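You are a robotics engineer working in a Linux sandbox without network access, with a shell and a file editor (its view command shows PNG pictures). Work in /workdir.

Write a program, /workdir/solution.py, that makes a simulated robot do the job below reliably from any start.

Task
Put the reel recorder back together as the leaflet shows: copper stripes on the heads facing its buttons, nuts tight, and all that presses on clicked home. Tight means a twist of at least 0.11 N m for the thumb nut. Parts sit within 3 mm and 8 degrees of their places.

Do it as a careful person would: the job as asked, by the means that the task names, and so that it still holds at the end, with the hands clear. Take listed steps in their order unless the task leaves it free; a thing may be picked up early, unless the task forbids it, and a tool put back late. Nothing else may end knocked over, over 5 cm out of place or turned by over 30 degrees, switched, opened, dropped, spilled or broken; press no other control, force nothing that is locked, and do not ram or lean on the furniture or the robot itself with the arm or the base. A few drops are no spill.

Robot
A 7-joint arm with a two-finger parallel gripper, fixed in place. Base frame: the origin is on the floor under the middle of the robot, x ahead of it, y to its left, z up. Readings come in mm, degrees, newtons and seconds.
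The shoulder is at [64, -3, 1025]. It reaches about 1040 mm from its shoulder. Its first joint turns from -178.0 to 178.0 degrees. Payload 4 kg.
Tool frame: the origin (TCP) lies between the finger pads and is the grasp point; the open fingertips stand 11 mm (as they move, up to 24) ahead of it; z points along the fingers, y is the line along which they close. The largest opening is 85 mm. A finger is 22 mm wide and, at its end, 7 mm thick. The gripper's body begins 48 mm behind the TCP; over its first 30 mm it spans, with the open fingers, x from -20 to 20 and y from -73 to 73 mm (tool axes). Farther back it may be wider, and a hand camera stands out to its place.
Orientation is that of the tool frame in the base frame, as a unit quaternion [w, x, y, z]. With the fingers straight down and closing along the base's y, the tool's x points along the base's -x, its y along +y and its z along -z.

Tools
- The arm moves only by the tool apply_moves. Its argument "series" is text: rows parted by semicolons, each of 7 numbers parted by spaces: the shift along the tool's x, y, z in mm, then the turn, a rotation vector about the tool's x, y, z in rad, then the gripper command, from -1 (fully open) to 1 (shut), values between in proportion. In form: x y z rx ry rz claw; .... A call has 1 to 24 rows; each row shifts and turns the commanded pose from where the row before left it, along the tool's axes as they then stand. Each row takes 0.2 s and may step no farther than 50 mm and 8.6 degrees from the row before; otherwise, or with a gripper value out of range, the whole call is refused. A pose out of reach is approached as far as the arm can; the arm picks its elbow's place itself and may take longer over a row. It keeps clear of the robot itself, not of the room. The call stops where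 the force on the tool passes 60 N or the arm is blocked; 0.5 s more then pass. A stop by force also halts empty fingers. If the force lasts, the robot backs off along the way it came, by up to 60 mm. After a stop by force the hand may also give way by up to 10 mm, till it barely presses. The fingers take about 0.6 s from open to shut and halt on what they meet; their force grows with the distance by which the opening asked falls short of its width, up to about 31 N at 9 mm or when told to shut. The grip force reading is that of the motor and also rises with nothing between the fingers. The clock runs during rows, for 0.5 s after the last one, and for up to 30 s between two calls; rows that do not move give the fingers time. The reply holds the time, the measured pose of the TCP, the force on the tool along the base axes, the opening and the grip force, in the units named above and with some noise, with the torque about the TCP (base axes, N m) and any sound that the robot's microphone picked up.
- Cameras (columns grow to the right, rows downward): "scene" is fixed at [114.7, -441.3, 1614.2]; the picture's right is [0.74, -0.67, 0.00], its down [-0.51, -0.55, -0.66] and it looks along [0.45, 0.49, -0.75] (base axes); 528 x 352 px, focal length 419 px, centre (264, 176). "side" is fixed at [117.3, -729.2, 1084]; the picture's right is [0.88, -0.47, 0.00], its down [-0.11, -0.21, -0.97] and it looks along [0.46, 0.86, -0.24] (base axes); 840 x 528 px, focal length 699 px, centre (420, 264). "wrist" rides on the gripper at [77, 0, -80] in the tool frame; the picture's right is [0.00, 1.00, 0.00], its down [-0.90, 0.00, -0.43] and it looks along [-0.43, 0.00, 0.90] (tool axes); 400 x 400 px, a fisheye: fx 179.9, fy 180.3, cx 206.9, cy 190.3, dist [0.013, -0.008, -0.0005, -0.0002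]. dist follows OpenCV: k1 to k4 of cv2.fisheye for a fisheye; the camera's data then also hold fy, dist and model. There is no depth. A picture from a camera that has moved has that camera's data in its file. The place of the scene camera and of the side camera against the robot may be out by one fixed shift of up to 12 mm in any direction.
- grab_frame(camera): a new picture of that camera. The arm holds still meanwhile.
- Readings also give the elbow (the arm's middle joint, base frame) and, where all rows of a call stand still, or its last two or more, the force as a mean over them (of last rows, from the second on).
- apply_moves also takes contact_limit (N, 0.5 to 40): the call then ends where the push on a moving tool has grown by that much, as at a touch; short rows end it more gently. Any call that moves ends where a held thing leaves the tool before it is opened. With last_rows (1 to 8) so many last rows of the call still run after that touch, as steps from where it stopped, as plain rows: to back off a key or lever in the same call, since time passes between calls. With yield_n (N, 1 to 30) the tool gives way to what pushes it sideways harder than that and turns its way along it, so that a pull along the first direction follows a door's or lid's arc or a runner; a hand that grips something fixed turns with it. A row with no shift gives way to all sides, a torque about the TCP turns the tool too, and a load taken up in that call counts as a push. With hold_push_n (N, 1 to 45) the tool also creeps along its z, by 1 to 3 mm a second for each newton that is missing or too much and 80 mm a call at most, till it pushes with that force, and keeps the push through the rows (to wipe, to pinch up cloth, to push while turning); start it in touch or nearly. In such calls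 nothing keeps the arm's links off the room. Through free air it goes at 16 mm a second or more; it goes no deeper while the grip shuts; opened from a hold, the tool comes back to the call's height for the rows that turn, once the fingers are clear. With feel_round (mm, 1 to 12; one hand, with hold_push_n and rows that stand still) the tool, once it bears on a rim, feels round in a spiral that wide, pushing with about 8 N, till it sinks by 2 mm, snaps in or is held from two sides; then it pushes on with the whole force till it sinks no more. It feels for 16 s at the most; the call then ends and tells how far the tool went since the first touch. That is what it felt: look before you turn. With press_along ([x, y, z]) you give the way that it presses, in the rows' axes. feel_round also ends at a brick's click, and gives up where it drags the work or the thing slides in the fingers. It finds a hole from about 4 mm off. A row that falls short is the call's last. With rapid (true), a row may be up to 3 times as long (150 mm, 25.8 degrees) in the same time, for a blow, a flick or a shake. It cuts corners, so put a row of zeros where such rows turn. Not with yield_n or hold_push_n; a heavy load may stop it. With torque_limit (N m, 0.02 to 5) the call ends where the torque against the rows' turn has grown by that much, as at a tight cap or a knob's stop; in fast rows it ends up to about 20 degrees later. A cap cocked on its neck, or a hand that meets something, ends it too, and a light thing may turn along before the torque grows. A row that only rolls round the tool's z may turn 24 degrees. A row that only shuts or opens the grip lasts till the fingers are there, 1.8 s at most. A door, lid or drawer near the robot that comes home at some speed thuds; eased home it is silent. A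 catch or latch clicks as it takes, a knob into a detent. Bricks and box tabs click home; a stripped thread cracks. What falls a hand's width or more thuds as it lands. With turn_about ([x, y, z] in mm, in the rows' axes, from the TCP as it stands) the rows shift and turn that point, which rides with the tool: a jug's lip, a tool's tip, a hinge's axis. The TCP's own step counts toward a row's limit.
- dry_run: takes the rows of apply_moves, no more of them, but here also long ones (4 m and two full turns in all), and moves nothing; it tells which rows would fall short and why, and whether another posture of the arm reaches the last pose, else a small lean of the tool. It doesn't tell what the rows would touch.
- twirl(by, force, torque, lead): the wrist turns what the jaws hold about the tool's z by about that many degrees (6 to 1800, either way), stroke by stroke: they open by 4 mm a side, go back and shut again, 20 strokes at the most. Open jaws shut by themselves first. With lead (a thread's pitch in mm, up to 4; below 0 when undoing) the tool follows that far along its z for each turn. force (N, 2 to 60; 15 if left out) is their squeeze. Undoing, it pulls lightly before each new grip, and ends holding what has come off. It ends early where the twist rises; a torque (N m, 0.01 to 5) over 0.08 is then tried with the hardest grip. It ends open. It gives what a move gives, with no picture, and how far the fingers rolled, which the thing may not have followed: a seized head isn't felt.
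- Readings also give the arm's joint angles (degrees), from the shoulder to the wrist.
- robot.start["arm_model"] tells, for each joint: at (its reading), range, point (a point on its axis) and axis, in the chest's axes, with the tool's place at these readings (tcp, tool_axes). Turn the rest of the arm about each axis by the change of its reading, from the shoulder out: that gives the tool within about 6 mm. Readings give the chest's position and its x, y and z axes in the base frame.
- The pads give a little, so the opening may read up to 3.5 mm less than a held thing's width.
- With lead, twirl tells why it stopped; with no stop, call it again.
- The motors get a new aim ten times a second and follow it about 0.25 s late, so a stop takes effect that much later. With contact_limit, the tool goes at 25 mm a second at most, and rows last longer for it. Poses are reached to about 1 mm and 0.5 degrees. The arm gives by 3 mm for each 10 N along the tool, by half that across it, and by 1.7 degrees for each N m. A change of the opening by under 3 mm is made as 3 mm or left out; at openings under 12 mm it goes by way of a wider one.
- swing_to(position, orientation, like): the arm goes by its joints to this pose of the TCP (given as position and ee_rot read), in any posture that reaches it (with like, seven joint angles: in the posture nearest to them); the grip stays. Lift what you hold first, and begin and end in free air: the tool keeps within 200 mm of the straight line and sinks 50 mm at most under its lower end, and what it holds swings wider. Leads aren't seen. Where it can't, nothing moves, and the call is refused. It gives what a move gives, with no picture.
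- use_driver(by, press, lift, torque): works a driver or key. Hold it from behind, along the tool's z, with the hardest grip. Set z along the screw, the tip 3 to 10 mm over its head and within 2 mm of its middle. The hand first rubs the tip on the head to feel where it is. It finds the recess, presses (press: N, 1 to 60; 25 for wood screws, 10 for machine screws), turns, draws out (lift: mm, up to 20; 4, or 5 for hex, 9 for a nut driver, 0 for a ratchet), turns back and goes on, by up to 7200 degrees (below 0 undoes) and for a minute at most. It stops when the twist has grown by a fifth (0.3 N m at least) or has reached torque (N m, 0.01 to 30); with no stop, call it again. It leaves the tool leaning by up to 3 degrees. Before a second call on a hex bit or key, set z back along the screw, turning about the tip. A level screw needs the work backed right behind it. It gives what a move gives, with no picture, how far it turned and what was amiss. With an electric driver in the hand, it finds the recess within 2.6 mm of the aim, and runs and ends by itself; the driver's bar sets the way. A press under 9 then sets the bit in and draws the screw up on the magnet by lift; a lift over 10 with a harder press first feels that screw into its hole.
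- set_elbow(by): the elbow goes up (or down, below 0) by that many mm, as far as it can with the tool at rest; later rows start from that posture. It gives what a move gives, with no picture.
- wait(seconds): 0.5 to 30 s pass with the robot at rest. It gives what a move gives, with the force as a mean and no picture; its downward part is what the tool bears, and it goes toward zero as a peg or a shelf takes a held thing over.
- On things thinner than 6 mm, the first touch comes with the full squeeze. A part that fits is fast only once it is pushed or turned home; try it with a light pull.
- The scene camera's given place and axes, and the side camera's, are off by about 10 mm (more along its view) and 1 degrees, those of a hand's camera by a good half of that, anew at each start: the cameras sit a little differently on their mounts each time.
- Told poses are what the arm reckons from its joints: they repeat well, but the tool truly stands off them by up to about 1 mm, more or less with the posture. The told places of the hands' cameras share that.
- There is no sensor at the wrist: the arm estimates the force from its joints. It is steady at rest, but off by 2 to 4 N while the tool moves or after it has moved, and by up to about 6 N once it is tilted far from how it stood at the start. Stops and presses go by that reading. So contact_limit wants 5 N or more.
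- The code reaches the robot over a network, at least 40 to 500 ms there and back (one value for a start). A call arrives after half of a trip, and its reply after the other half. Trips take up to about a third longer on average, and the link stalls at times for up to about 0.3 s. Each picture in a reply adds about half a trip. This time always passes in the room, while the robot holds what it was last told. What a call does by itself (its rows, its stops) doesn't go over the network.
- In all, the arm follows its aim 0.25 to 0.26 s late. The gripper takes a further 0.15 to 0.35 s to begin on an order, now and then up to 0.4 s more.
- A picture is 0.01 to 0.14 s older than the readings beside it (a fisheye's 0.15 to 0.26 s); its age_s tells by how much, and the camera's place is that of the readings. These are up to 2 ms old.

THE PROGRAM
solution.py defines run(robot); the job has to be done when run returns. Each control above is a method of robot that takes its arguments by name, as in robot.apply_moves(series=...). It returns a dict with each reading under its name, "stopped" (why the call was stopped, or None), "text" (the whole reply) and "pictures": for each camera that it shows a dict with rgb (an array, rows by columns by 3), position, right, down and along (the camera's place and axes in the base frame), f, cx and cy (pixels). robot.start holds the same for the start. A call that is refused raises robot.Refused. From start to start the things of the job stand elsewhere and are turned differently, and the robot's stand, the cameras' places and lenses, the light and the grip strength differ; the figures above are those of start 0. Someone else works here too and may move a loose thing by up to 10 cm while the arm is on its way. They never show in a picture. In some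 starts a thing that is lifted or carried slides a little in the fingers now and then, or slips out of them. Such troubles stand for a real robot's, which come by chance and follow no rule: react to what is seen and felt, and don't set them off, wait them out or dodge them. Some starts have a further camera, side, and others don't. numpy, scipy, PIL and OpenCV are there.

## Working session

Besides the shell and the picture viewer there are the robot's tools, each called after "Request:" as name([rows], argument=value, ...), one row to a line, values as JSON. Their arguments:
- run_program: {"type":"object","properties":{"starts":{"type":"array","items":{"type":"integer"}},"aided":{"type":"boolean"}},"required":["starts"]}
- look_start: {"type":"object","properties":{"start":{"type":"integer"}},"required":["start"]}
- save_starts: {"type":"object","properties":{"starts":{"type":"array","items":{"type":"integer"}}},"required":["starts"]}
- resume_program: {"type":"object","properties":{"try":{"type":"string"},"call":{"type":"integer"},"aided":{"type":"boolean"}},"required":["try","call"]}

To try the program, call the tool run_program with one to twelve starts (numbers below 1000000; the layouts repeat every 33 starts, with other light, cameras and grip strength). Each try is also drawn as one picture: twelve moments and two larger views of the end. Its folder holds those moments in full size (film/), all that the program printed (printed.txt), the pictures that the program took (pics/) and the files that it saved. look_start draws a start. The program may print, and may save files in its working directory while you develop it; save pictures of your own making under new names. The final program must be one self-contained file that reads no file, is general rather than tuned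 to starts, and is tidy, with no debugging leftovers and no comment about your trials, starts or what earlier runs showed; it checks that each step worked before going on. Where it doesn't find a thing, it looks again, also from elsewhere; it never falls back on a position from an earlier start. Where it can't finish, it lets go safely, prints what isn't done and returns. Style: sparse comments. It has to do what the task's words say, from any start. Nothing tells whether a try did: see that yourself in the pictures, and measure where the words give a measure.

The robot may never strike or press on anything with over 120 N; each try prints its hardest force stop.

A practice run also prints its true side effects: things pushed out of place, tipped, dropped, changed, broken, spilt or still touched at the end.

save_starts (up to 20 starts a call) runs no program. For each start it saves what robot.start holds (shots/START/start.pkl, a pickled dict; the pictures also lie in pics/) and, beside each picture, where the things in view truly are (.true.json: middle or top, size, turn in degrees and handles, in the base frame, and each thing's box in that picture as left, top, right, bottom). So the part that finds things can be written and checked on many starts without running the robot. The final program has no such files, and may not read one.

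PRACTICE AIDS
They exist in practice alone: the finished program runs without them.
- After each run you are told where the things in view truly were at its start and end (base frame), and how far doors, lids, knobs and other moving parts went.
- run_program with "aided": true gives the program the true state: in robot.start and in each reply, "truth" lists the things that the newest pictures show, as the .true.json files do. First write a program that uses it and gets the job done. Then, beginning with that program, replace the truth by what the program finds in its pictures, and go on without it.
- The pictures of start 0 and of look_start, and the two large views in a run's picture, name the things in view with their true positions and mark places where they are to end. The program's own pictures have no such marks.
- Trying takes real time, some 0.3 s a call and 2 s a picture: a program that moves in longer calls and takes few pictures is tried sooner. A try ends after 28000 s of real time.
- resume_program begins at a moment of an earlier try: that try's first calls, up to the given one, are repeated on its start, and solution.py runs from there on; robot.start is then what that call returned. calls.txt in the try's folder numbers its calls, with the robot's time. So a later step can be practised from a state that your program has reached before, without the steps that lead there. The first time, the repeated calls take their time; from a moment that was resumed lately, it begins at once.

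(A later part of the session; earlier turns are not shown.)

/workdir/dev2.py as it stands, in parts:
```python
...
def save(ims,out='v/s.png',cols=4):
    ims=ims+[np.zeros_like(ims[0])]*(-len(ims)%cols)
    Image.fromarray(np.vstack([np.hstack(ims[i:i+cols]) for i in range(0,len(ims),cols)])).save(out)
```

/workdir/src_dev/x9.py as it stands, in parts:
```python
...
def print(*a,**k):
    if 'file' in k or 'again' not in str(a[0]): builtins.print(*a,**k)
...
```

View /workdir/v/end032.png

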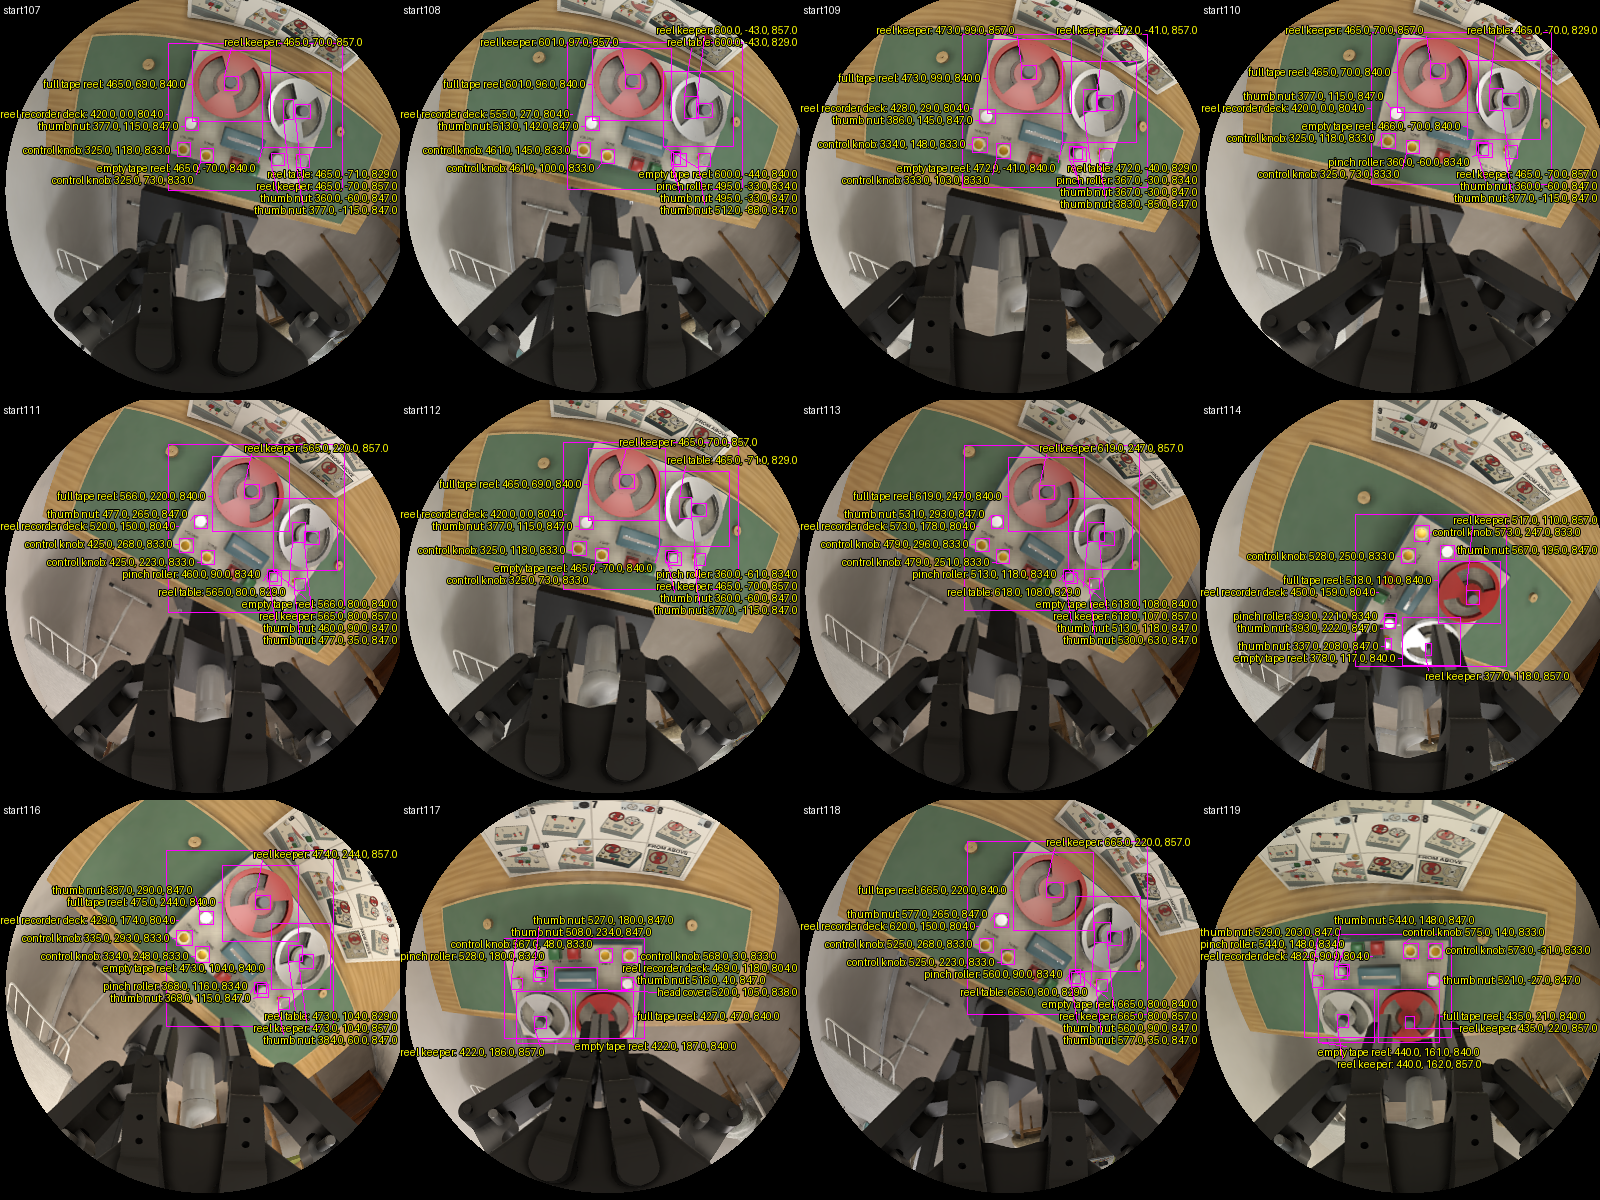

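View /workdir/v/last032.png

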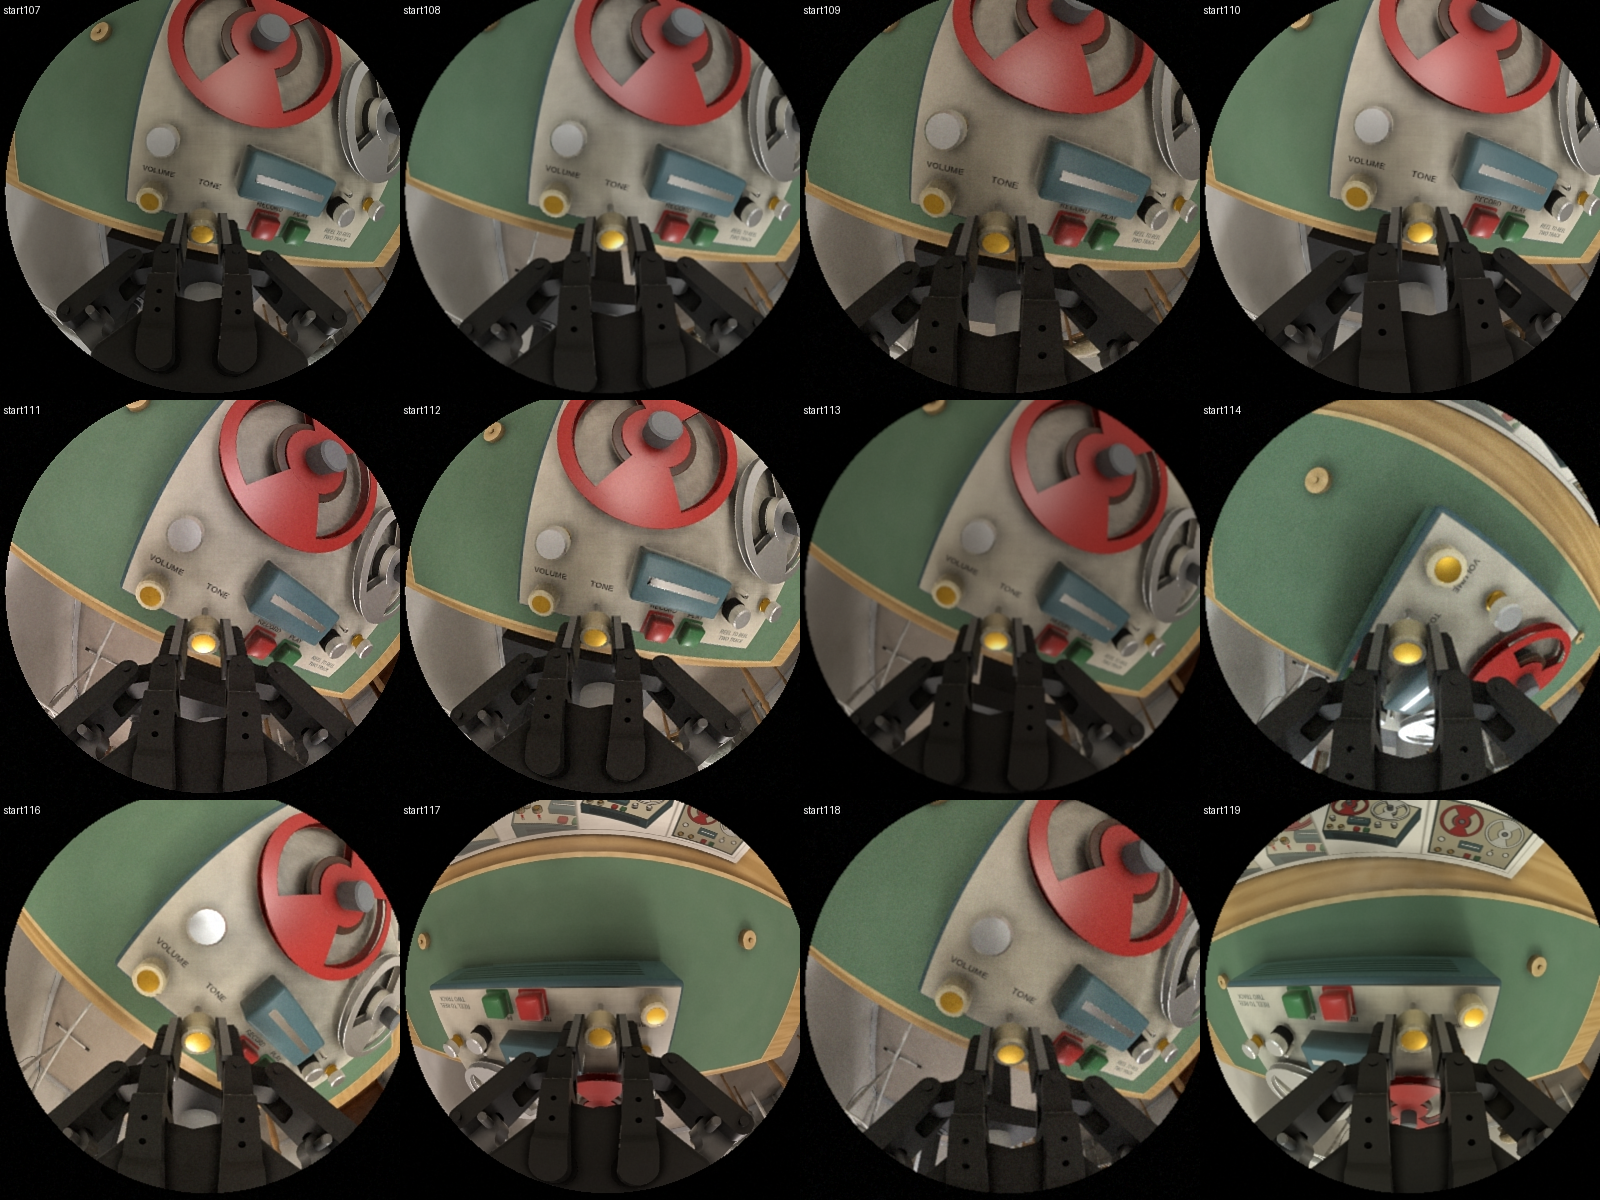

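```bash
cd /workdir && python3 -c "
from PIL import Image
import glob
ps=sorted(glob.glob('runs/032_start114/pics/*_wrist.png'))[-8:]
M=Image.new('RGB',(1600,800))
for i,p in enumerate(ps): M.paste(Image.open(p),(i%4*400,i//4*400))
M.save('v/l114.png')
"
```

```text
(no output)
```

View /workdir/v/l114.png

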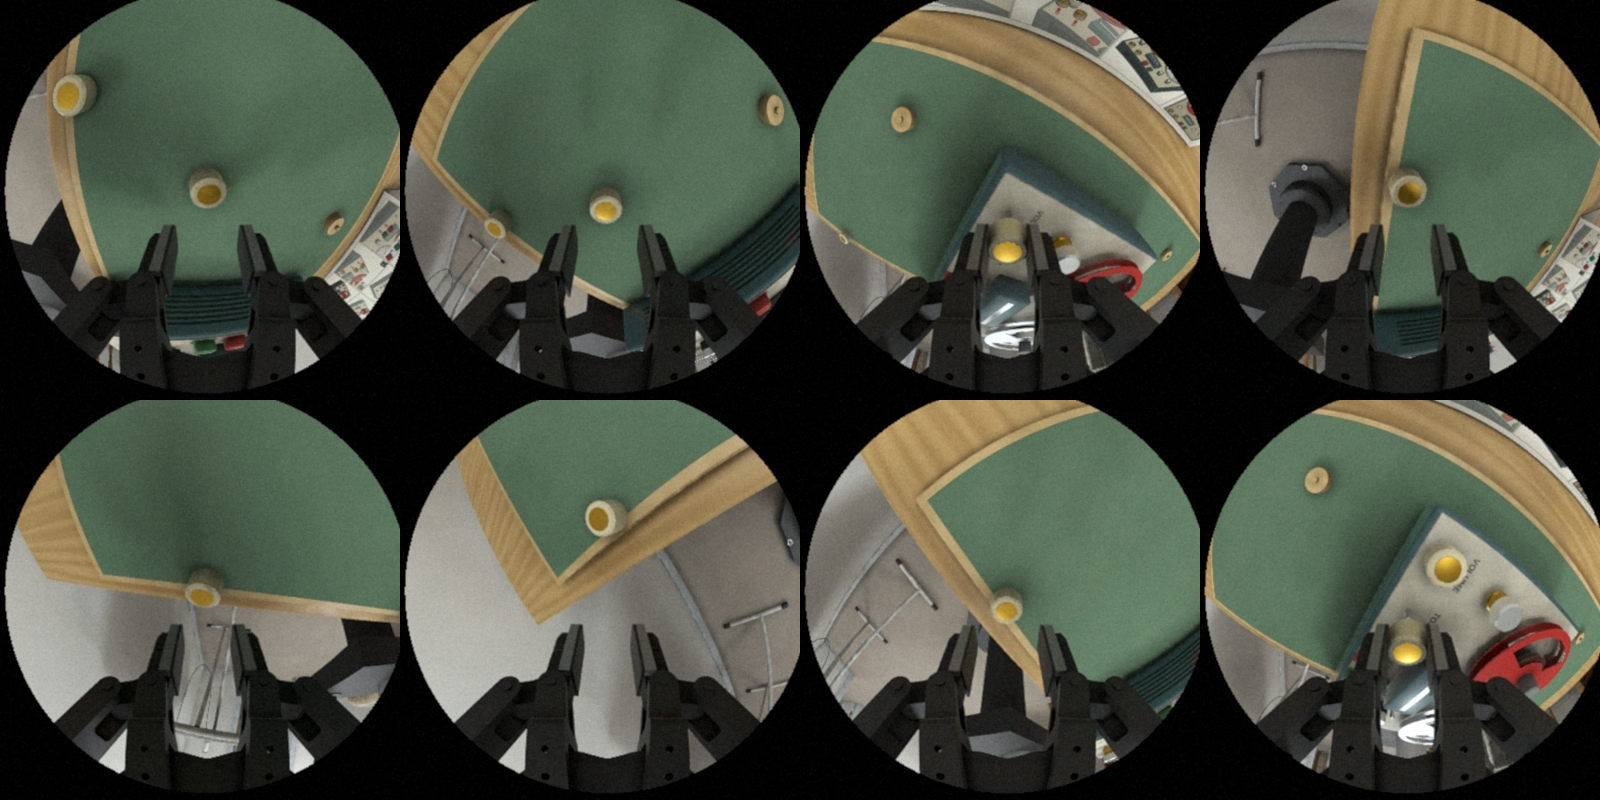

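Request:
run_program(starts=[120,121,122,123,124,125,126,127,128,129,130,131])

```text
start 120: the program ran to its end; ended at 1587 s after 692 calls; force stops 0; side effects: none; picture: runs/033_start120/film.png
truly, at the start (base frame, mm): reel recorder deck middle [520.0, 100.0, 804.0], turned -90.0 degrees; reel table middle [710.0, 562.0, 745.0], turned -128.0 degrees; full tape reel middle [585.0, 355.0, 767.0], turned -90.0 degrees; guide roller middle [318.0, 156.0, 755.0], turned 138.0 degrees; reel table middle [685.0, -159.0, 750.0], turned 5.0 degrees; empty tape reel middle [585.0, -155.0, 767.0], turned -90.0 degrees; guide roller middle [482.0, -80.0, 755.0], turned -105.0 degrees; pinch roller middle [362.0, 177.0, 755.0], turned 84.0 degrees; reel keeper middle [426.0, 480.0, 759.0], turned -172.0 degrees; control knob middle [505.0, 466.0, 757.0], turned 24.0 degrees; reel keeper middle [354.0, -32.0, 759.0], turned 35.0 degrees; control knob middle [509.0, 553.0, 757.0], turned -96.0 degrees; thumb nut middle [342.0, 416.0, 755.0], turned -2.0 degrees; thumb nut middle [367.0, -178.0, 755.0], turned 128.0 degrees; thumb nut middle [496.0, -274.0, 755.0], turned 176.0 degrees; erase head middle [368.0, 458.0, 759.0], turned 119.0 degrees
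truly, at the end (base frame, mm): reel recorder deck middle [520.0, 100.0, 804.0], turned -90.0 degrees; reel table middle [565.0, 30.0, 829.0], turned -149.0 degrees; full tape reel middle [565.0, 169.0, 840.0], turned -87.0 degrees; guide roller middle [477.0, 215.0, 834.0], turned 142.0 degrees; reel table middle [565.0, 170.0, 829.0], turned 21.0 degrees; empty tape reel middle [565.0, 29.0, 840.0], turned -90.0 degrees; guide roller middle [477.0, -15.0, 834.0], turned -23.0 degrees; pinch roller middle [461.0, 40.0, 834.0], turned 66.0 degrees; reel keeper middle [565.0, 30.0, 857.0], turned 143.0 degrees; control knob middle [425.0, 218.0, 833.0], turned 10.0 degrees; reel keeper middle [565.0, 170.0, 857.0], turned 48.0 degrees; control knob middle [425.0, 173.0, 833.0], turned -120.0 degrees; thumb nut middle [477.0, 215.0, 847.0], turned 71.0 degrees; thumb nut middle [477.0, -15.0, 847.0], turned -108.0 degrees; thumb nut middle [460.0, 40.0, 847.0], turned -64.0 degrees; erase head middle [470.0, 133.0, 834.0], turned -91.0 degrees
The recorder is together.

start 121: the program ran to its end; ended at 2084 s after 840 calls; force stops 0; side effects: none; picture: runs/033_start121/film.png
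truly, at the start (base frame, mm): reel recorder deck middle [520.0, 50.0, 804.0], turned -90.0 degrees; reel table middle [537.0, 502.0, 754.0], turned 141.0 degrees; full tape reel middle [585.0, 305.0, 767.0], turned -90.0 degrees; guide roller middle [327.0, 77.0, 755.0], turned 32.0 degrees; reel table middle [583.0, -378.0, 754.0], turned 36.0 degrees; empty tape reel middle [585.0, -205.0, 767.0], turned -90.0 degrees; guide roller middle [480.0, -384.0, 755.0], turned -62.0 degrees; pinch roller middle [327.0, -250.0, 755.0], turned 64.0 degrees; reel keeper middle [379.0, 299.0, 759.0], turned 71.0 degrees; control knob middle [472.0, 251.0, 757.0], turned -110.0 degrees; reel keeper middle [363.0, -432.0, 750.0], turned 167.0 degrees; control knob middle [410.0, 389.0, 757.0], turned 140.0 degrees; thumb nut middle [297.0, 383.0, 746.0], turned 124.0 degrees; thumb nut middle [378.0, -164.0, 755.0], turned -54.0 degrees; thumb nut middle [470.0, -245.0, 755.0], turned -31.0 degrees; erase head middle [359.0, 246.0, 759.0], turned 107.0 degrees
truly, at the end (base frame, mm): reel recorder deck middle [520.0, 50.0, 804.0], turned -90.0 degrees; reel table middle [565.0, 120.0, 829.0], turned 115.0 degrees; full tape reel middle [565.0, 120.0, 840.0], turned -93.0 degrees; guide roller middle [477.0, 165.0, 834.0], turned 36.0 degrees; reel table middle [565.0, -20.0, 829.0], turned 74.0 degrees; empty tape reel middle [565.0, -20.0, 840.0], turned -93.0 degrees; guide roller middle [478.0, -65.0, 834.0], turned -39.0 degrees; pinch roller middle [460.0, -10.0, 834.0], turned 106.0 degrees; reel keeper middle [565.0, 120.0, 857.0], turned 41.0 degrees; control knob middle [425.0, 168.0, 833.0], turned -137.0 degrees; reel keeper middle [565.0, -20.0, 857.0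], turned 25.0 degrees; control knob middle [425.0, 123.0, 833.0], turned 105.0 degrees; thumb nut middle [477.0, 165.0, 847.0], turned -130.0 degrees; thumb nut middle [477.0, -65.0, 847.0], turned 51.0 degrees; thumb nut middle [460.0, -10.0, 847.0], turned 106.0 degrees; erase head middle [470.0, 83.0, 834.0], turned -90.0 degrees
play head: a reel keeper was taken for a play head; trying again
play head: it slipped out of the fingers; trying again
play head: it slipped out of the fingers; trying again
play head: it slipped out of the fingers; trying again
pinch roller: the pinch roller is no longer where it lay; trying again
reel keeper: it has shifted in the fingers; trying again
The recorder is together.

start 122: the program ran to its end; ended at 2045 s after 844 calls; force stops 0; side effects: none; picture: runs/033_start122/film.png
truly, at the start (base frame, mm): reel recorder deck middle [470.0, 100.0, 804.0], turned -90.0 degrees; reel table middle [529.0, 494.0, 754.0], turned 46.0 degrees; full tape reel middle [535.0, 355.0, 767.0], turned -90.0 degrees; guide roller middle [293.0, 220.0, 755.0], turned 23.0 degrees; reel table middle [526.0, -106.0, 754.0], turned -152.0 degrees; empty tape reel middle [535.0, -155.0, 767.0], turned -90.0 degrees; guide roller middle [305.0, 52.0, 755.0], turned -18.0 degrees; pinch roller middle [247.0, -220.0, 751.0], turned -84.0 degrees; reel keeper middle [429.0, 354.0, 759.0], turned 174.0 degrees; control knob middle [268.0, 297.0, 757.0], turned -124.0 degrees; reel keeper middle [355.0, -335.0, 759.0], turned -126.0 degrees; control knob middle [464.0, 538.0, 757.0], turned 92.0 degrees; thumb nut middle [247.0, 363.0, 746.0], turned -40.0 degrees; thumb nut middle [266.0, -81.0, 755.0], turned -60.0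 degrees; thumb nut middle [314.0, -279.0, 755.0], turned -65.0 degrees; erase head middle [397.0, 463.0, 759.0], turned -166.0 degrees
truly, at the end (base frame, mm): reel recorder deck middle [470.0, 100.0, 804.0], turned -90.0 degrees; reel table middle [515.0, 30.0, 829.0], turned 1.0 degrees; full tape reel middle [515.0, 170.0, 840.0], turned -92.0 degrees; guide roller middle [427.0, 215.0, 834.0], turned 8.0 degrees; reel table middle [516.0, 170.0, 829.0], turned -63.0 degrees; empty tape reel middle [516.0, 30.0, 840.0], turned -93.0 degrees; guide roller middle [427.0, -15.0, 834.0], turned -22.0 degrees; pinch roller middle [410.0, 40.0, 834.0], turned -177.0 degrees; reel keeper middle [515.0, 170.0, 857.0], turned 150.0 degrees; control knob middle [375.0, 218.0, 833.0], turned -159.0 degrees; reel keeper middle [515.0, 30.0, 857.0], turned -75.0 degrees; control knob middle [375.0, 173.0, 833.0], turned 63.0 degrees; thumb nut middle [427.0, 215.0, 847.0], turned 83.0 degrees; thumb nut middle [427.0, -15.0, 847.0], turned 59.0 degrees; thumb nut middle [410.0, 40.0, 847.0], turned 75.0 degrees; erase head middle [420.0, 133.0, 834.0], turned -90.0 degrees
empty reel: the empty reel is no longer where it lay; trying again
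green cap: it slipped out of the fingers; trying again
The recorder is together.

start 123: the program ran to its end; ended at 1708 s after 763 calls; force stops 1, the hardest at 60 N; side effects: none; picture: runs/033_start123/film.png
truly, at the start (base frame, mm): reel recorder deck middle [400.0, -269.0, 804.0], turned -136.0 degrees; reel table middle [790.0, 8.0, 751.0], turned 43.0 degrees; full tape reel middle [628.0, -137.0, 767.0], turned -136.0 degrees; guide roller middle [475.0, 59.0, 755.0], turned 93.0 degrees; reel table middle [148.0, -685.0, 751.0], turned -15.0 degrees; empty tape reel middle [263.0, -494.0, 767.0], turned -136.0 degrees; guide roller middle [25.0, -532.0, 755.0], turned 155.0 degrees; pinch roller middle [228.0, -172.0, 755.0], turned -120.0 degrees; reel keeper middle [477.0, -74.0, 759.0], turned -100.0 degrees; control knob middle [369.0, -24.0, 757.0], turned -6.0 degrees; reel keeper middle [198.0, -344.0, 759.0], turned -48.0 degrees; control knob middle [506.0, 92.0, 757.0], turned 110.0 degrees; thumb nut middle [630.0, 187.0, 746.0], turned 34.0 degrees; thumb nut middle [179.0, -263.0, 755.0], turned -88.0 degrees; thumb nut middle [-3.0, -511.0, 755.0], turned 42.0 degrees; erase head middle [470.0, -20.0, 759.0], turned 45.0 degrees
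truly, at the end (base frame, mm): reel recorder deck middle [400.0, -269.0, 804.0], turned -136.0 degrees; reel table middle [482.0, -252.0, 829.0], turned -39.0 degrees; full tape reel middle [482.0, -252.0, 840.0], turned -134.0 degrees; guide roller middle [453.0, -158.0, 834.0], turned 62.0 degrees; reel table middle [382.0, -351.0, 829.0], turned 37.0 degrees; empty tape reel middle [382.0, -350.0, 840.0], turned -158.0 degrees; guide roller middle [288.0, -319.0, 834.0], turned -171.0 degrees; pinch roller middle [316.0, -268.0, 834.0], turned -114.0 degrees; reel keeper middle [482.0, -253.0, 857.0], turned -159.0 degrees; control knob middle [418.0, -119.0, 833.0], turned -10.0 degrees; reel keeper middle [382.0, -350.0, 857.0], turned 20.0 degrees; control knob middle [386.0, -150.0, 833.0], turned 72.0 degrees; thumb nut middle [316.0, -268.0, 847.0], turned 39.0 degrees; thumb nut middle [453.0, -158.0, 847.0], turned 47.0 degrees; thumb nut middle [288.0, -319.0, 847.0], turned 176.0 degrees; erase head middle [389.0, -211.0, 834.0], turned -137.0 degrees
erase head: the erase head is no longer where it lay; trying again
The recorder is together.

start 124: the program ran to its end; ended at 1691 s after 739 calls; force stops 0; side effects: none; picture: runs/033_start124/film.png
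truly, at the start (base frame, mm): reel recorder deck middle [520.0, 150.0, 804.0], turned -90.0 degrees; reel table middle [683.0, 495.0, 751.0], turned 87.0 degrees; full tape reel middle [585.0, 405.0, 767.0], turned -90.0 degrees; guide roller middle [529.0, 522.0, 755.0], turned 37.0 degrees; reel table middle [686.0, -276.0, 750.0], turned 178.0 degrees; empty tape reel middle [585.0, -105.0, 767.0], turned -90.0 degrees; guide roller middle [400.0, -262.0, 755.0], turned 46.0 degrees; pinch roller middle [494.0, -178.0, 755.0], turned -108.0 degrees; reel keeper middle [297.0, 527.0, 750.0], turned 9.0 degrees; control knob middle [492.0, 626.0, 752.0], turned -171.0 degrees; reel keeper middle [433.0, -301.0, 759.0], turned 18.0 degrees; control knob middle [474.0, 409.0, 757.0], turned 34.0 degrees; thumb nut middle [416.0, 463.0, 755.0], turned 31.0 degrees; thumb nut middle [413.0, -146.0, 755.0], turned -46.0 degrees; thumb nut middle [503.0, -230.0, 755.0], turned 35.0 degrees; erase head middle [467.0, 523.0, 759.0], turned 88.0 degrees
truly, at the end (base frame, mm): reel recorder deck middle [520.0, 150.0, 804.0], turned -90.0 degrees; reel table middle [565.0, 220.0, 829.0], turned 105.0 degrees; full tape reel middle [565.0, 220.0, 840.0], turned -94.0 degrees; guide roller middle [477.0, 265.0, 834.0], turned 26.0 degrees; reel table middle [565.0, 80.0, 829.0], turned -165.0 degrees; empty tape reel middle [565.0, 80.0, 840.0], turned -87.0 degrees; guide roller middle [477.0, 35.0, 834.0], turned 76.0 degrees; pinch roller middle [460.0, 90.0, 834.0], turned -72.0 degrees; reel keeper middle [565.0, 220.0, 857.0], turned -27.0 degrees; control knob middle [425.0, 223.0, 833.0], turned 125.0 degrees; reel keeper middle [565.0, 80.0, 857.0], turned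 70.0 degrees; control knob middle [425.0, 268.0, 833.0], turned 21.0 degrees; thumb nut middle [477.0, 265.0, 847.0], turned 100.0 degrees; thumb nut middle [477.0, 35.0, 847.0], turned 74.0 degrees; thumb nut middle [460.0, 90.0, 847.0], turned 174.0 degrees; erase head middle [470.0, 183.0, 834.0], turned -90.0 degrees
play head: the play head is no longer where it lay; trying again
The recorder is together.

start 125: the program ran to its end; ended at 2509 s after 1317 calls; force stops 0; side effects: none; picture: runs/033_start125/film.png
truly, at the start (base frame, mm): reel recorder deck middle [477.0, 37.0, 804.0], turned -90.0 degrees; reel table middle [550.0, 244.0, 754.0], turned 116.0 degrees; full tape reel middle [543.0, 292.0, 767.0], turned -90.0 degrees; guide roller middle [369.0, 406.0, 755.0], turned 166.0 degrees; reel table middle [492.0, -419.0, 754.0], turned -172.0 degrees; empty tape reel middle [542.0, -218.0, 767.0], turned -90.0 degrees; guide roller middle [356.0, -227.0, 755.0], turned -39.0 degrees; pinch roller middle [254.0, -242.0, 746.0], turned -12.0 degrees; reel keeper middle [476.0, 472.0, 759.0], turned -111.0 degrees; control knob middle [243.0, 242.0, 752.0], turned -100.0 degrees; reel keeper middle [313.0, -301.0, 759.0], turned 81.0 degrees; control knob middle [249.0, 475.0, 748.0], turned -35.0 degrees; thumb nut middle [301.0, 470.0, 755.0], turned 152.0 degrees; thumb nut middle [416.0, -309.0, 755.0], turned 99.0 degrees; thumb nut middle [311.0, -36.0, 755.0], turned -70.0 degrees; erase head middle [377.0, 358.0, 759.0], turned 65.0 degrees
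truly, at the end (base frame, mm): reel recorder deck middle [478.0, 37.0, 804.0], turned -90.0 degrees; reel table middle [522.0, -32.0, 829.0], turned 45.0 degrees; full tape reel middle [523.0, 107.0, 840.0], turned -87.0 degrees; guide roller middle [435.0, 153.0, 834.0], turned 129.0 degrees; reel table middle [523.0, 107.0, 829.0], turned -114.0 degrees; empty tape reel middle [523.0, -32.0, 840.0], turned -92.0 degrees; guide roller middle [434.0, -77.0, 834.0], turned -12.0 degrees; pinch roller middle [417.0, -23.0, 834.0], turned -19.0 degrees; reel keeper middle [523.0, 107.0, 857.0], turned -143.0 degrees; control knob middle [383.0, 156.0, 833.0], turned 86.0 degrees; reel keeper middle [523.0, -33.0, 857.0], turned 122.0 degrees; control knob middle [383.0, 111.0, 833.0], turned -17.0 degrees; thumb nut middle [418.0, -23.0, 847.0], turned 168.0 degrees; thumb nut middle [435.0, -78.0, 847.0], turned -131.0 degrees; thumb nut middle [435.0, 152.0, 847.0], turned 49.0 degrees; erase head middle [428.0, 70.0, 834.0], turned -90.0 degrees
erase head: the erase head is no longer where it lay; trying again
play head: it slipped out of the fingers; trying again
play head: it slipped out of the fingers; trying again
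reel table: it may have lain under the empty reel; trying again
The recorder is together.

start 126: the program ran to its end; ended at 1703 s after 797 calls; force stops 0; side effects: none; picture: runs/033_start126/film.png
truly, at the start (base frame, mm): reel recorder deck middle [520.0, 150.0, 804.0], turned -90.0 degrees; reel table middle [625.0, 604.0, 754.0], turned -148.0 degrees; full tape reel middle [585.0, 405.0, 767.0], turned -90.0 degrees; guide roller middle [435.0, 591.0, 755.0], turned -97.0 degrees; reel table middle [672.0, -292.0, 754.0], turned 156.0 degrees; empty tape reel middle [585.0, -105.0, 767.0], turned -90.0 degrees; guide roller middle [502.0, -325.0, 746.0], turned -46.0 degrees; pinch roller middle [502.0, -277.0, 755.0], turned 73.0 degrees; reel keeper middle [517.0, 602.0, 759.0], turned -113.0 degrees; control knob middle [476.0, 390.0, 757.0], turned -89.0 degrees; reel keeper middle [373.0, -226.0, 759.0], turned 171.0 degrees; control knob middle [299.0, 478.0, 753.0], turned 25.0 degrees; thumb nut middle [393.0, 607.0, 755.0], turned -87.0 degrees; thumb nut middle [361.0, -26.0, 755.0], turned 146.0 degrees; thumb nut middle [411.0, -307.0, 755.0], turned -151.0 degrees; erase head middle [319.0, 233.0, 759.0], turned -86.0 degrees
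truly, at the end (base frame, mm): reel recorder deck middle [520.0, 150.0, 804.0], turned -90.0 degrees; reel table middle [565.0, 220.0, 829.0], turned -156.0 degrees; full tape reel middle [566.0, 220.0, 840.0], turned -91.0 degrees; guide roller middle [477.0, 264.0, 834.0], turned -129.0 degrees; reel table middle [565.0, 79.0, 829.0], turned -170.0 degrees; empty tape reel middle [565.0, 79.0, 840.0], turned -86.0 degrees; guide roller middle [477.0, 35.0, 834.0], turned 42.0 degrees; pinch roller middle [460.0, 89.0, 834.0], turned 121.0 degrees; reel keeper middle [565.0, 220.0, 857.0], turned -122.0 degrees; control knob middle [425.0, 268.0, 833.0], turned -94.0 degrees; reel keeper middle [565.0, 80.0, 857.0], turned -135.0 degrees; control knob middle [425.0, 223.0, 833.0], turned 68.0 degrees; thumb nut middle [460.0, 90.0, 847.0], turned -41.0 degrees; thumb nut middle [477.0, 265.0, 847.0], turned -79.0 degrees; thumb nut middle [477.0, 35.0, 847.0], turned -20.0 degrees; erase head middle [470.0, 183.0, 834.0], turned -90.0 degrees
head cover: the head cover is no longer where it lay; trying again
The recorder is together.

start 127: the program ran to its end; ended at 1705 s after 784 calls; force stops 0; side effects: none; picture: runs/033_start127/film.png
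truly, at the start (base frame, mm): reel recorder deck middle [521.0, 65.0, 804.0], turned -91.0 degrees; reel table middle [679.0, 387.0, 753.0], turned 58.0 degrees; full tape reel middle [589.0, 319.0, 767.0], turned -91.0 degrees; guide roller middle [370.0, 144.0, 755.0], turned -133.0 degrees; reel table middle [585.0, -349.0, 754.0], turned -34.0 degrees; empty tape reel middle [582.0, -191.0, 767.0], turned -91.0 degrees; guide roller middle [411.0, -270.0, 755.0], turned -168.0 degrees; pinch roller middle [368.0, 64.0, 755.0], turned 54.0 degrees; reel keeper middle [479.0, 415.0, 759.0], turned 101.0 degrees; control knob middle [327.0, 363.0, 757.0], turned -144.0 degrees; reel keeper middle [326.0, -284.0, 759.0], turned -7.0 degrees; control knob middle [342.0, 548.0, 752.0], turned -179.0 degrees; thumb nut middle [434.0, 532.0, 751.0], turned 129.0 degrees; thumb nut middle [362.0, -178.0, 755.0], turned -59.0 degrees; thumb nut middle [496.0, -307.0, 755.0], turned -11.0 degrees; erase head middle [361.0, 8.0, 759.0], turned -104.0 degrees
truly, at the end (base frame, mm): reel recorder deck middle [521.0, 65.0, 804.0], turned -91.0 degrees; reel table middle [568.0, 134.0, 829.0], turned 32.0 degrees; full tape reel middle [567.0, 134.0, 840.0], turned -90.0 degrees; guide roller middle [480.0, 180.0, 834.0], turned -109.0 degrees; reel table middle [565.0, -6.0, 829.0], turned -5.0 degrees; empty tape reel middle [566.0, -6.0, 840.0], turned -92.0 degrees; guide roller middle [476.0, -50.0, 834.0], turned -113.0 degrees; pinch roller middle [460.0, 5.0, 834.0], turned 51.0 degrees; reel keeper middle [567.0, 134.0, 857.0], turned 70.0 degrees; control knob middle [428.0, 184.0, 833.0], turned -170.0 degrees; reel keeper middle [565.0, -6.0, 857.0],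 turned 37.0 degrees; control knob middle [427.0, 139.0, 833.0], turned 176.0 degrees; thumb nut middle [480.0, 180.0, 847.0], turned 156.0 degrees; thumb nut middle [476.0, -50.0, 847.0], turned 53.0 degrees; thumb nut middle [460.0, 6.0, 847.0], turned 123.0 degrees; erase head middle [472.0, 99.0, 834.0], turned -91.0 degrees
The recorder is together.

start 128: the program ran to its end; ended at 1634 s after 764 calls; force stops 0; side effects: none; picture: runs/033_start128/film.png
truly, at the start (base frame, mm): reel recorder deck middle [516.0, 91.0, 804.0], turned -91.0 degrees; reel table middle [686.0, 522.0, 750.0], turned -176.0 degrees; full tape reel middle [583.0, 345.0, 767.0], turned -91.0 degrees; guide roller middle [319.0, 530.0, 755.0], turned -130.0 degrees; reel table middle [670.0, -337.0, 752.0], turned -142.0 degrees; empty tape reel middle [578.0, -165.0, 767.0], turned -91.0 degrees; guide roller middle [478.0, -311.0, 755.0], turned -142.0 degrees; pinch roller middle [336.0, 207.0, 755.0], turned -93.0 degrees; reel keeper middle [340.0, 433.0, 759.0], turned -63.0 degrees; control knob middle [495.0, 579.0, 748.0], turned -52.0 degrees; reel keeper middle [412.0, -215.0, 759.0], turned 150.0 degrees; control knob middle [381.0, 545.0, 757.0], turned -70.0 degrees; thumb nut middle [302.0, 358.0, 752.0], turned 120.0 degrees; thumb nut middle [318.0, -107.0, 755.0], turned -82.0 degrees; thumb nut middle [315.0, -158.0, 755.0], turned -47.0 degrees; erase head middle [376.0, 166.0, 759.0], turned -179.0 degrees
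truly, at the end (base frame, mm): reel recorder deck middle [516.0, 91.0, 804.0], turned -91.0 degrees; reel table middle [562.0, 160.0, 829.0], turned -157.0 degrees; full tape reel middle [562.0, 161.0, 840.0], turned -91.0 degrees; guide roller middle [475.0, 207.0, 834.0], turned -161.0 degrees; reel table middle [560.0, 21.0, 829.0], turned -144.0 degrees; empty tape reel middle [561.0, 20.0, 840.0], turned -93.0 degrees; guide roller middle [471.0, -24.0, 834.0], turned -114.0 degrees; pinch roller middle [456.0, 32.0, 834.0], turned -137.0 degrees; reel keeper middle [562.0, 161.0, 857.0], turned -100.0 degrees; control knob middle [422.0, 165.0, 833.0], turned -76.0 degrees; reel keeper middle [560.0, 21.0, 857.0], turned -174.0 degrees; control knob middle [423.0, 210.0, 833.0], turned -97.0 degrees; thumb nut middle [475.0, 207.0, 847.0], turned -107.0 degrees; thumb nut middle [472.0, -23.0, 847.0], turned 36.0 degrees; thumb nut middle [455.0, 32.0, 847.0], turned 77.0 degrees; erase head middle [467.0, 125.0, 834.0], turned -91.0 degrees
The recorder is together.

start 129: the program ran to its end; ended at 1739 s after 720 calls; force stops 0; side effects: none; picture: runs/033_start129/film.png
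truly, at the start (base frame, mm): reel recorder deck middle [443.0, 34.0, 804.0], turned 13.0 degrees; reel table middle [498.0, 503.0, 754.0], turned 73.0 degrees; full tape reel middle [535.0, 305.0, 767.0], turned -90.0 degrees; guide roller middle [251.0, 273.0, 746.0], turned 37.0 degrees; reel table middle [632.0, -396.0, 751.0], turned 159.0 degrees; empty tape reel middle [535.0, -205.0, 767.0], turned -90.0 degrees; guide roller middle [349.0, -174.0, 755.0], turned 149.0 degrees; pinch roller middle [478.0, -362.0, 755.0], turned 7.0 degrees; reel keeper middle [270.0, 419.0, 759.0], turned -146.0 degrees; control knob middle [480.0, 432.0, 757.0], turned -147.0 degrees; reel keeper middle [335.0, -319.0, 759.0], turned 20.0 degrees; control knob middle [436.0, 331.0, 757.0], turned -69.0 degrees; thumb nut middle [338.0, 529.0, 746.0], turned 16.0 degrees; thumb nut middle [287.0, -232.0, 755.0], turned -71.0 degrees; thumb nut middle [292.0, -148.0, 755.0], turned 94.0 degrees; erase head middle [394.0, 246.0, 759.0], turned 55.0 degrees
truly, at the end (base frame, mm): reel recorder deck middle [443.0, 34.0, 804.0], turned 13.0 degrees; reel table middle [365.0, 61.0, 829.0], turned 30.0 degrees; full tape reel middle [365.0, 61.0, 840.0], turned -167.0 degrees; guide roller middle [565.0, 19.0, 834.0], turned 48.0 degrees; reel table middle [501.0, 94.0, 829.0], turned -159.0 degrees; empty tape reel middle [501.0, 93.0, 840.0], turned -167.0 degrees; guide roller middle [341.0, -35.0, 834.0], turned 172.0 degrees; pinch roller middle [515.0, -10.0, 834.0], turned -4.0 degrees; reel keeper middle [365.0, 61.0, 857.0], turned 170.0 degrees; control knob middle [394.0, -76.0, 833.0], turned 152.0 degrees; reel keeper middle [501.0, 94.0, 857.0], turned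 83.0 degrees; control knob middle [350.0, -86.0, 833.0], turned -120.0 degrees; thumb nut middle [515.0, -11.0, 847.0], turned 17.0 degrees; thumb nut middle [565.0, 19.0, 847.0], turned 70.0 degrees; thumb nut middle [341.0, -35.0, 847.0], turned 152.0 degrees; play head middle [458.0, -14.0, 834.0], turned 13.0 degrees
The recorder is together.

start 130: the program ran to its end; ended at 1717 s after 718 calls; force stops 0; side effects: none; picture: runs/033_start130/film.png
truly, at the start (base frame, mm): reel recorder deck middle [520.0, 250.0, 804.0], turned -90.0 degrees; reel table middle [552.0, 646.0, 754.0], turned -169.0 degrees; full tape reel middle [585.0, 505.0, 767.0], turned -90.0 degrees; guide roller middle [335.0, 269.0, 755.0], turned 21.0 degrees; reel table middle [682.0, -117.0, 751.0], turned 165.0 degrees; empty tape reel middle [585.0, -5.0, 767.0], turned -90.0 degrees; guide roller middle [335.0, -27.0, 755.0], turned 4.0 degrees; pinch roller middle [430.0, 67.0, 755.0], turned 135.0 degrees; reel keeper middle [397.0, 698.0, 759.0], turned 16.0 degrees; control knob middle [498.0, 546.0, 757.0], turned 178.0 degrees; reel keeper middle [437.0, -94.0, 759.0], turned 139.0 degrees; control knob middle [362.0, 547.0, 757.0], turned -71.0 degrees; thumb nut middle [429.0, 464.0, 755.0], turned -144.0 degrees; thumb nut middle [490.0, -37.0, 755.0], turned -98.0 degrees; thumb nut middle [347.0, 86.0, 755.0], turned -59.0 degrees; erase head middle [437.0, 622.0, 759.0], turned 86.0 degrees
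truly, at the end (base frame, mm): reel recorder deck middle [520.0, 250.0, 804.0], turned -90.0 degrees; reel table middle [566.0, 320.0, 829.0], turned 156.0 degrees; full tape reel middle [565.0, 321.0, 840.0], turned -91.0 degrees; guide roller middle [477.0, 365.0, 834.0], turned 7.0 degrees; reel table middle [566.0, 180.0, 829.0], turned 159.0 degrees; empty tape reel middle [566.0, 180.0, 840.0], turned -93.0 degrees; guide roller middle [478.0, 135.0, 834.0], turned 29.0 degrees; pinch roller middle [460.0, 190.0, 834.0], turned 89.0 degrees; reel keeper middle [565.0, 320.0, 857.0], turned -27.0 degrees; control knob middle [425.0, 323.0, 833.0], turned 170.0 degrees; reel keeper middle [565.0, 180.0, 857.0], turned 171.0 degrees; control knob middle [425.0, 368.0, 833.0], turned -91.0 degrees; thumb nut middle [477.0, 365.0, 847.0], turned -55.0 degrees; thumb nut middle [460.0, 190.0, 847.0], turned 24.0 degrees; thumb nut middle [477.0, 135.0, 847.0], turned 29.0 degrees; erase head middle [470.0, 283.0, 834.0], turned -90.0 degrees
knob: the knob is no longer where it lay; trying again
The recorder is together.

start 131: the program ran to its end; ended at 1893 s after 733 calls; force stops 0; side effects: none; picture: runs/033_start131/film.png
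truly, at the start (base frame, mm): reel recorder deck middle [440.0, 127.0, 804.0], turned -7.0 degrees; reel table middle [491.0, 421.0, 754.0], turned 149.0 degrees; full tape reel middle [535.0, 355.0, 767.0], turned -90.0 degrees; guide roller middle [271.0, 319.0, 755.0], turned 27.0 degrees; reel table middle [601.0, -72.0, 754.0], turned 74.0 degrees; empty tape reel middle [535.0, -155.0, 767.0], turned -90.0 degrees; guide roller middle [430.0, -142.0, 755.0], turned 63.0 degrees; pinch roller middle [264.0, -65.0, 755.0], turned -33.0 degrees; reel keeper middle [409.0, 534.0, 759.0], turned -162.0 degrees; control knob middle [392.0, 578.0, 748.0], turned 90.0 degrees; reel keeper middle [379.0, -330.0, 759.0], turned -33.0 degrees; control knob middle [429.0, 487.0, 757.0], turned -74.0 degrees; thumb nut middle [343.0, 430.0, 755.0], turned -100.0 degrees; thumb nut middle [475.0, -287.0, 755.0], turned -105.0 degrees; thumb nut middle [323.0, -56.0, 755.0], turned -120.0 degrees; erase head middle [299.0, 576.0, 750.0], turned 58.0 degrees
truly, at the end (base frame, mm): reel recorder deck middle [440.0, 127.0, 804.0], turned -7.0 degrees; reel table middle [376.0, 180.0, 829.0], turned 130.0 degrees; full tape reel middle [376.0, 180.0, 840.0], turned -6.0 degrees; guide roller middle [321.0, 98.0, 834.0], turned 3.0 degrees; reel table middle [515.0, 163.0, 829.0], turned 85.0 degrees; empty tape reel middle [515.0, 164.0, 840.0], turned -7.0 degrees; guide roller middle [549.0, 71.0, 834.0], turned 88.0 degrees; pinch roller middle [493.0, 60.0, 834.0], turned 34.0 degrees; reel keeper middle [376.0, 180.0, 857.0], turned 172.0 degrees; control knob middle [357.0, 41.0, 833.0], turned 14.0 degrees; reel keeper middle [515.0, 164.0, 857.0], turned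 37.0 degrees; control knob middle [312.0, 46.0, 833.0], turned -118.0 degrees; thumb nut middle [493.0, 60.0, 847.0], turned -144.0 degrees; thumb nut middle [550.0, 71.0, 847.0], turned 38.0 degrees; thumb nut middle [321.0, 97.0, 847.0], turned 9.0 degrees; erase head middle [402.0, 81.0, 834.0], turned -6.0 degrees
thumb nut: it did not go home; trying again
The recorder is together.
```

```bash
cd /workdir && md5sum solution.py; ls runs/033_start123; ls runs/033_start123/pics | wc -l; grep -v -E ' s (apply_moves|dry_run|grab_frame|set_elbow|swing_to|twirl|wait)$' runs/033_start123/calls.txt | cut -c1-200 | head -60
```

```text
76912c26ed13e2a518e556f08c13b8c5  solution.py
calls.txt
film
film.png
pics
printed.txt
solution.py
222
```

```bash
cd /workdir && python3 -c "
from PIL import Image, ImageDraw
import glob
ds=sorted(glob.glob('runs/033*'))
M=Image.new('RGB',(4*400,3*400))
M2=Image.new('RGB',(4*400,3*400))
for i,d in enumerate(ds):
    im=Image.open(d+'/film.png').crop((760,600,1160,1000))
    ImageDraw.Draw(im).text((4,4),d[-8:],fill='white')
    M.paste(im,(i%4*400,i//4*400))
    ps=sorted(glob.glob(d+'/pics/*_wrist.png'),key=lambda p:int(p.split('/')[-1].split('_')[0]))
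    print(d,len(ps))
    if ps:
        im=Image.open(ps[-1]).convert('RGB')
        ImageDraw.Draw(im).text((4,4),d[-8:],fill='white')
        M2.paste(im,(i%4*400,i//4*400))
M.save('v/end033.png'); M2.save('v/last033.png')
"
```

```text
runs/033_start120 98
runs/033_start121 129
runs/033_start122 126
runs/033_start123 109
runs/033_start124 108
runs/033_start125 257
runs/033_start126 117
runs/033_start127 109
runs/033_start128 110
runs/033_start129 98
runs/033_start130 102
runs/033_start131 101
```

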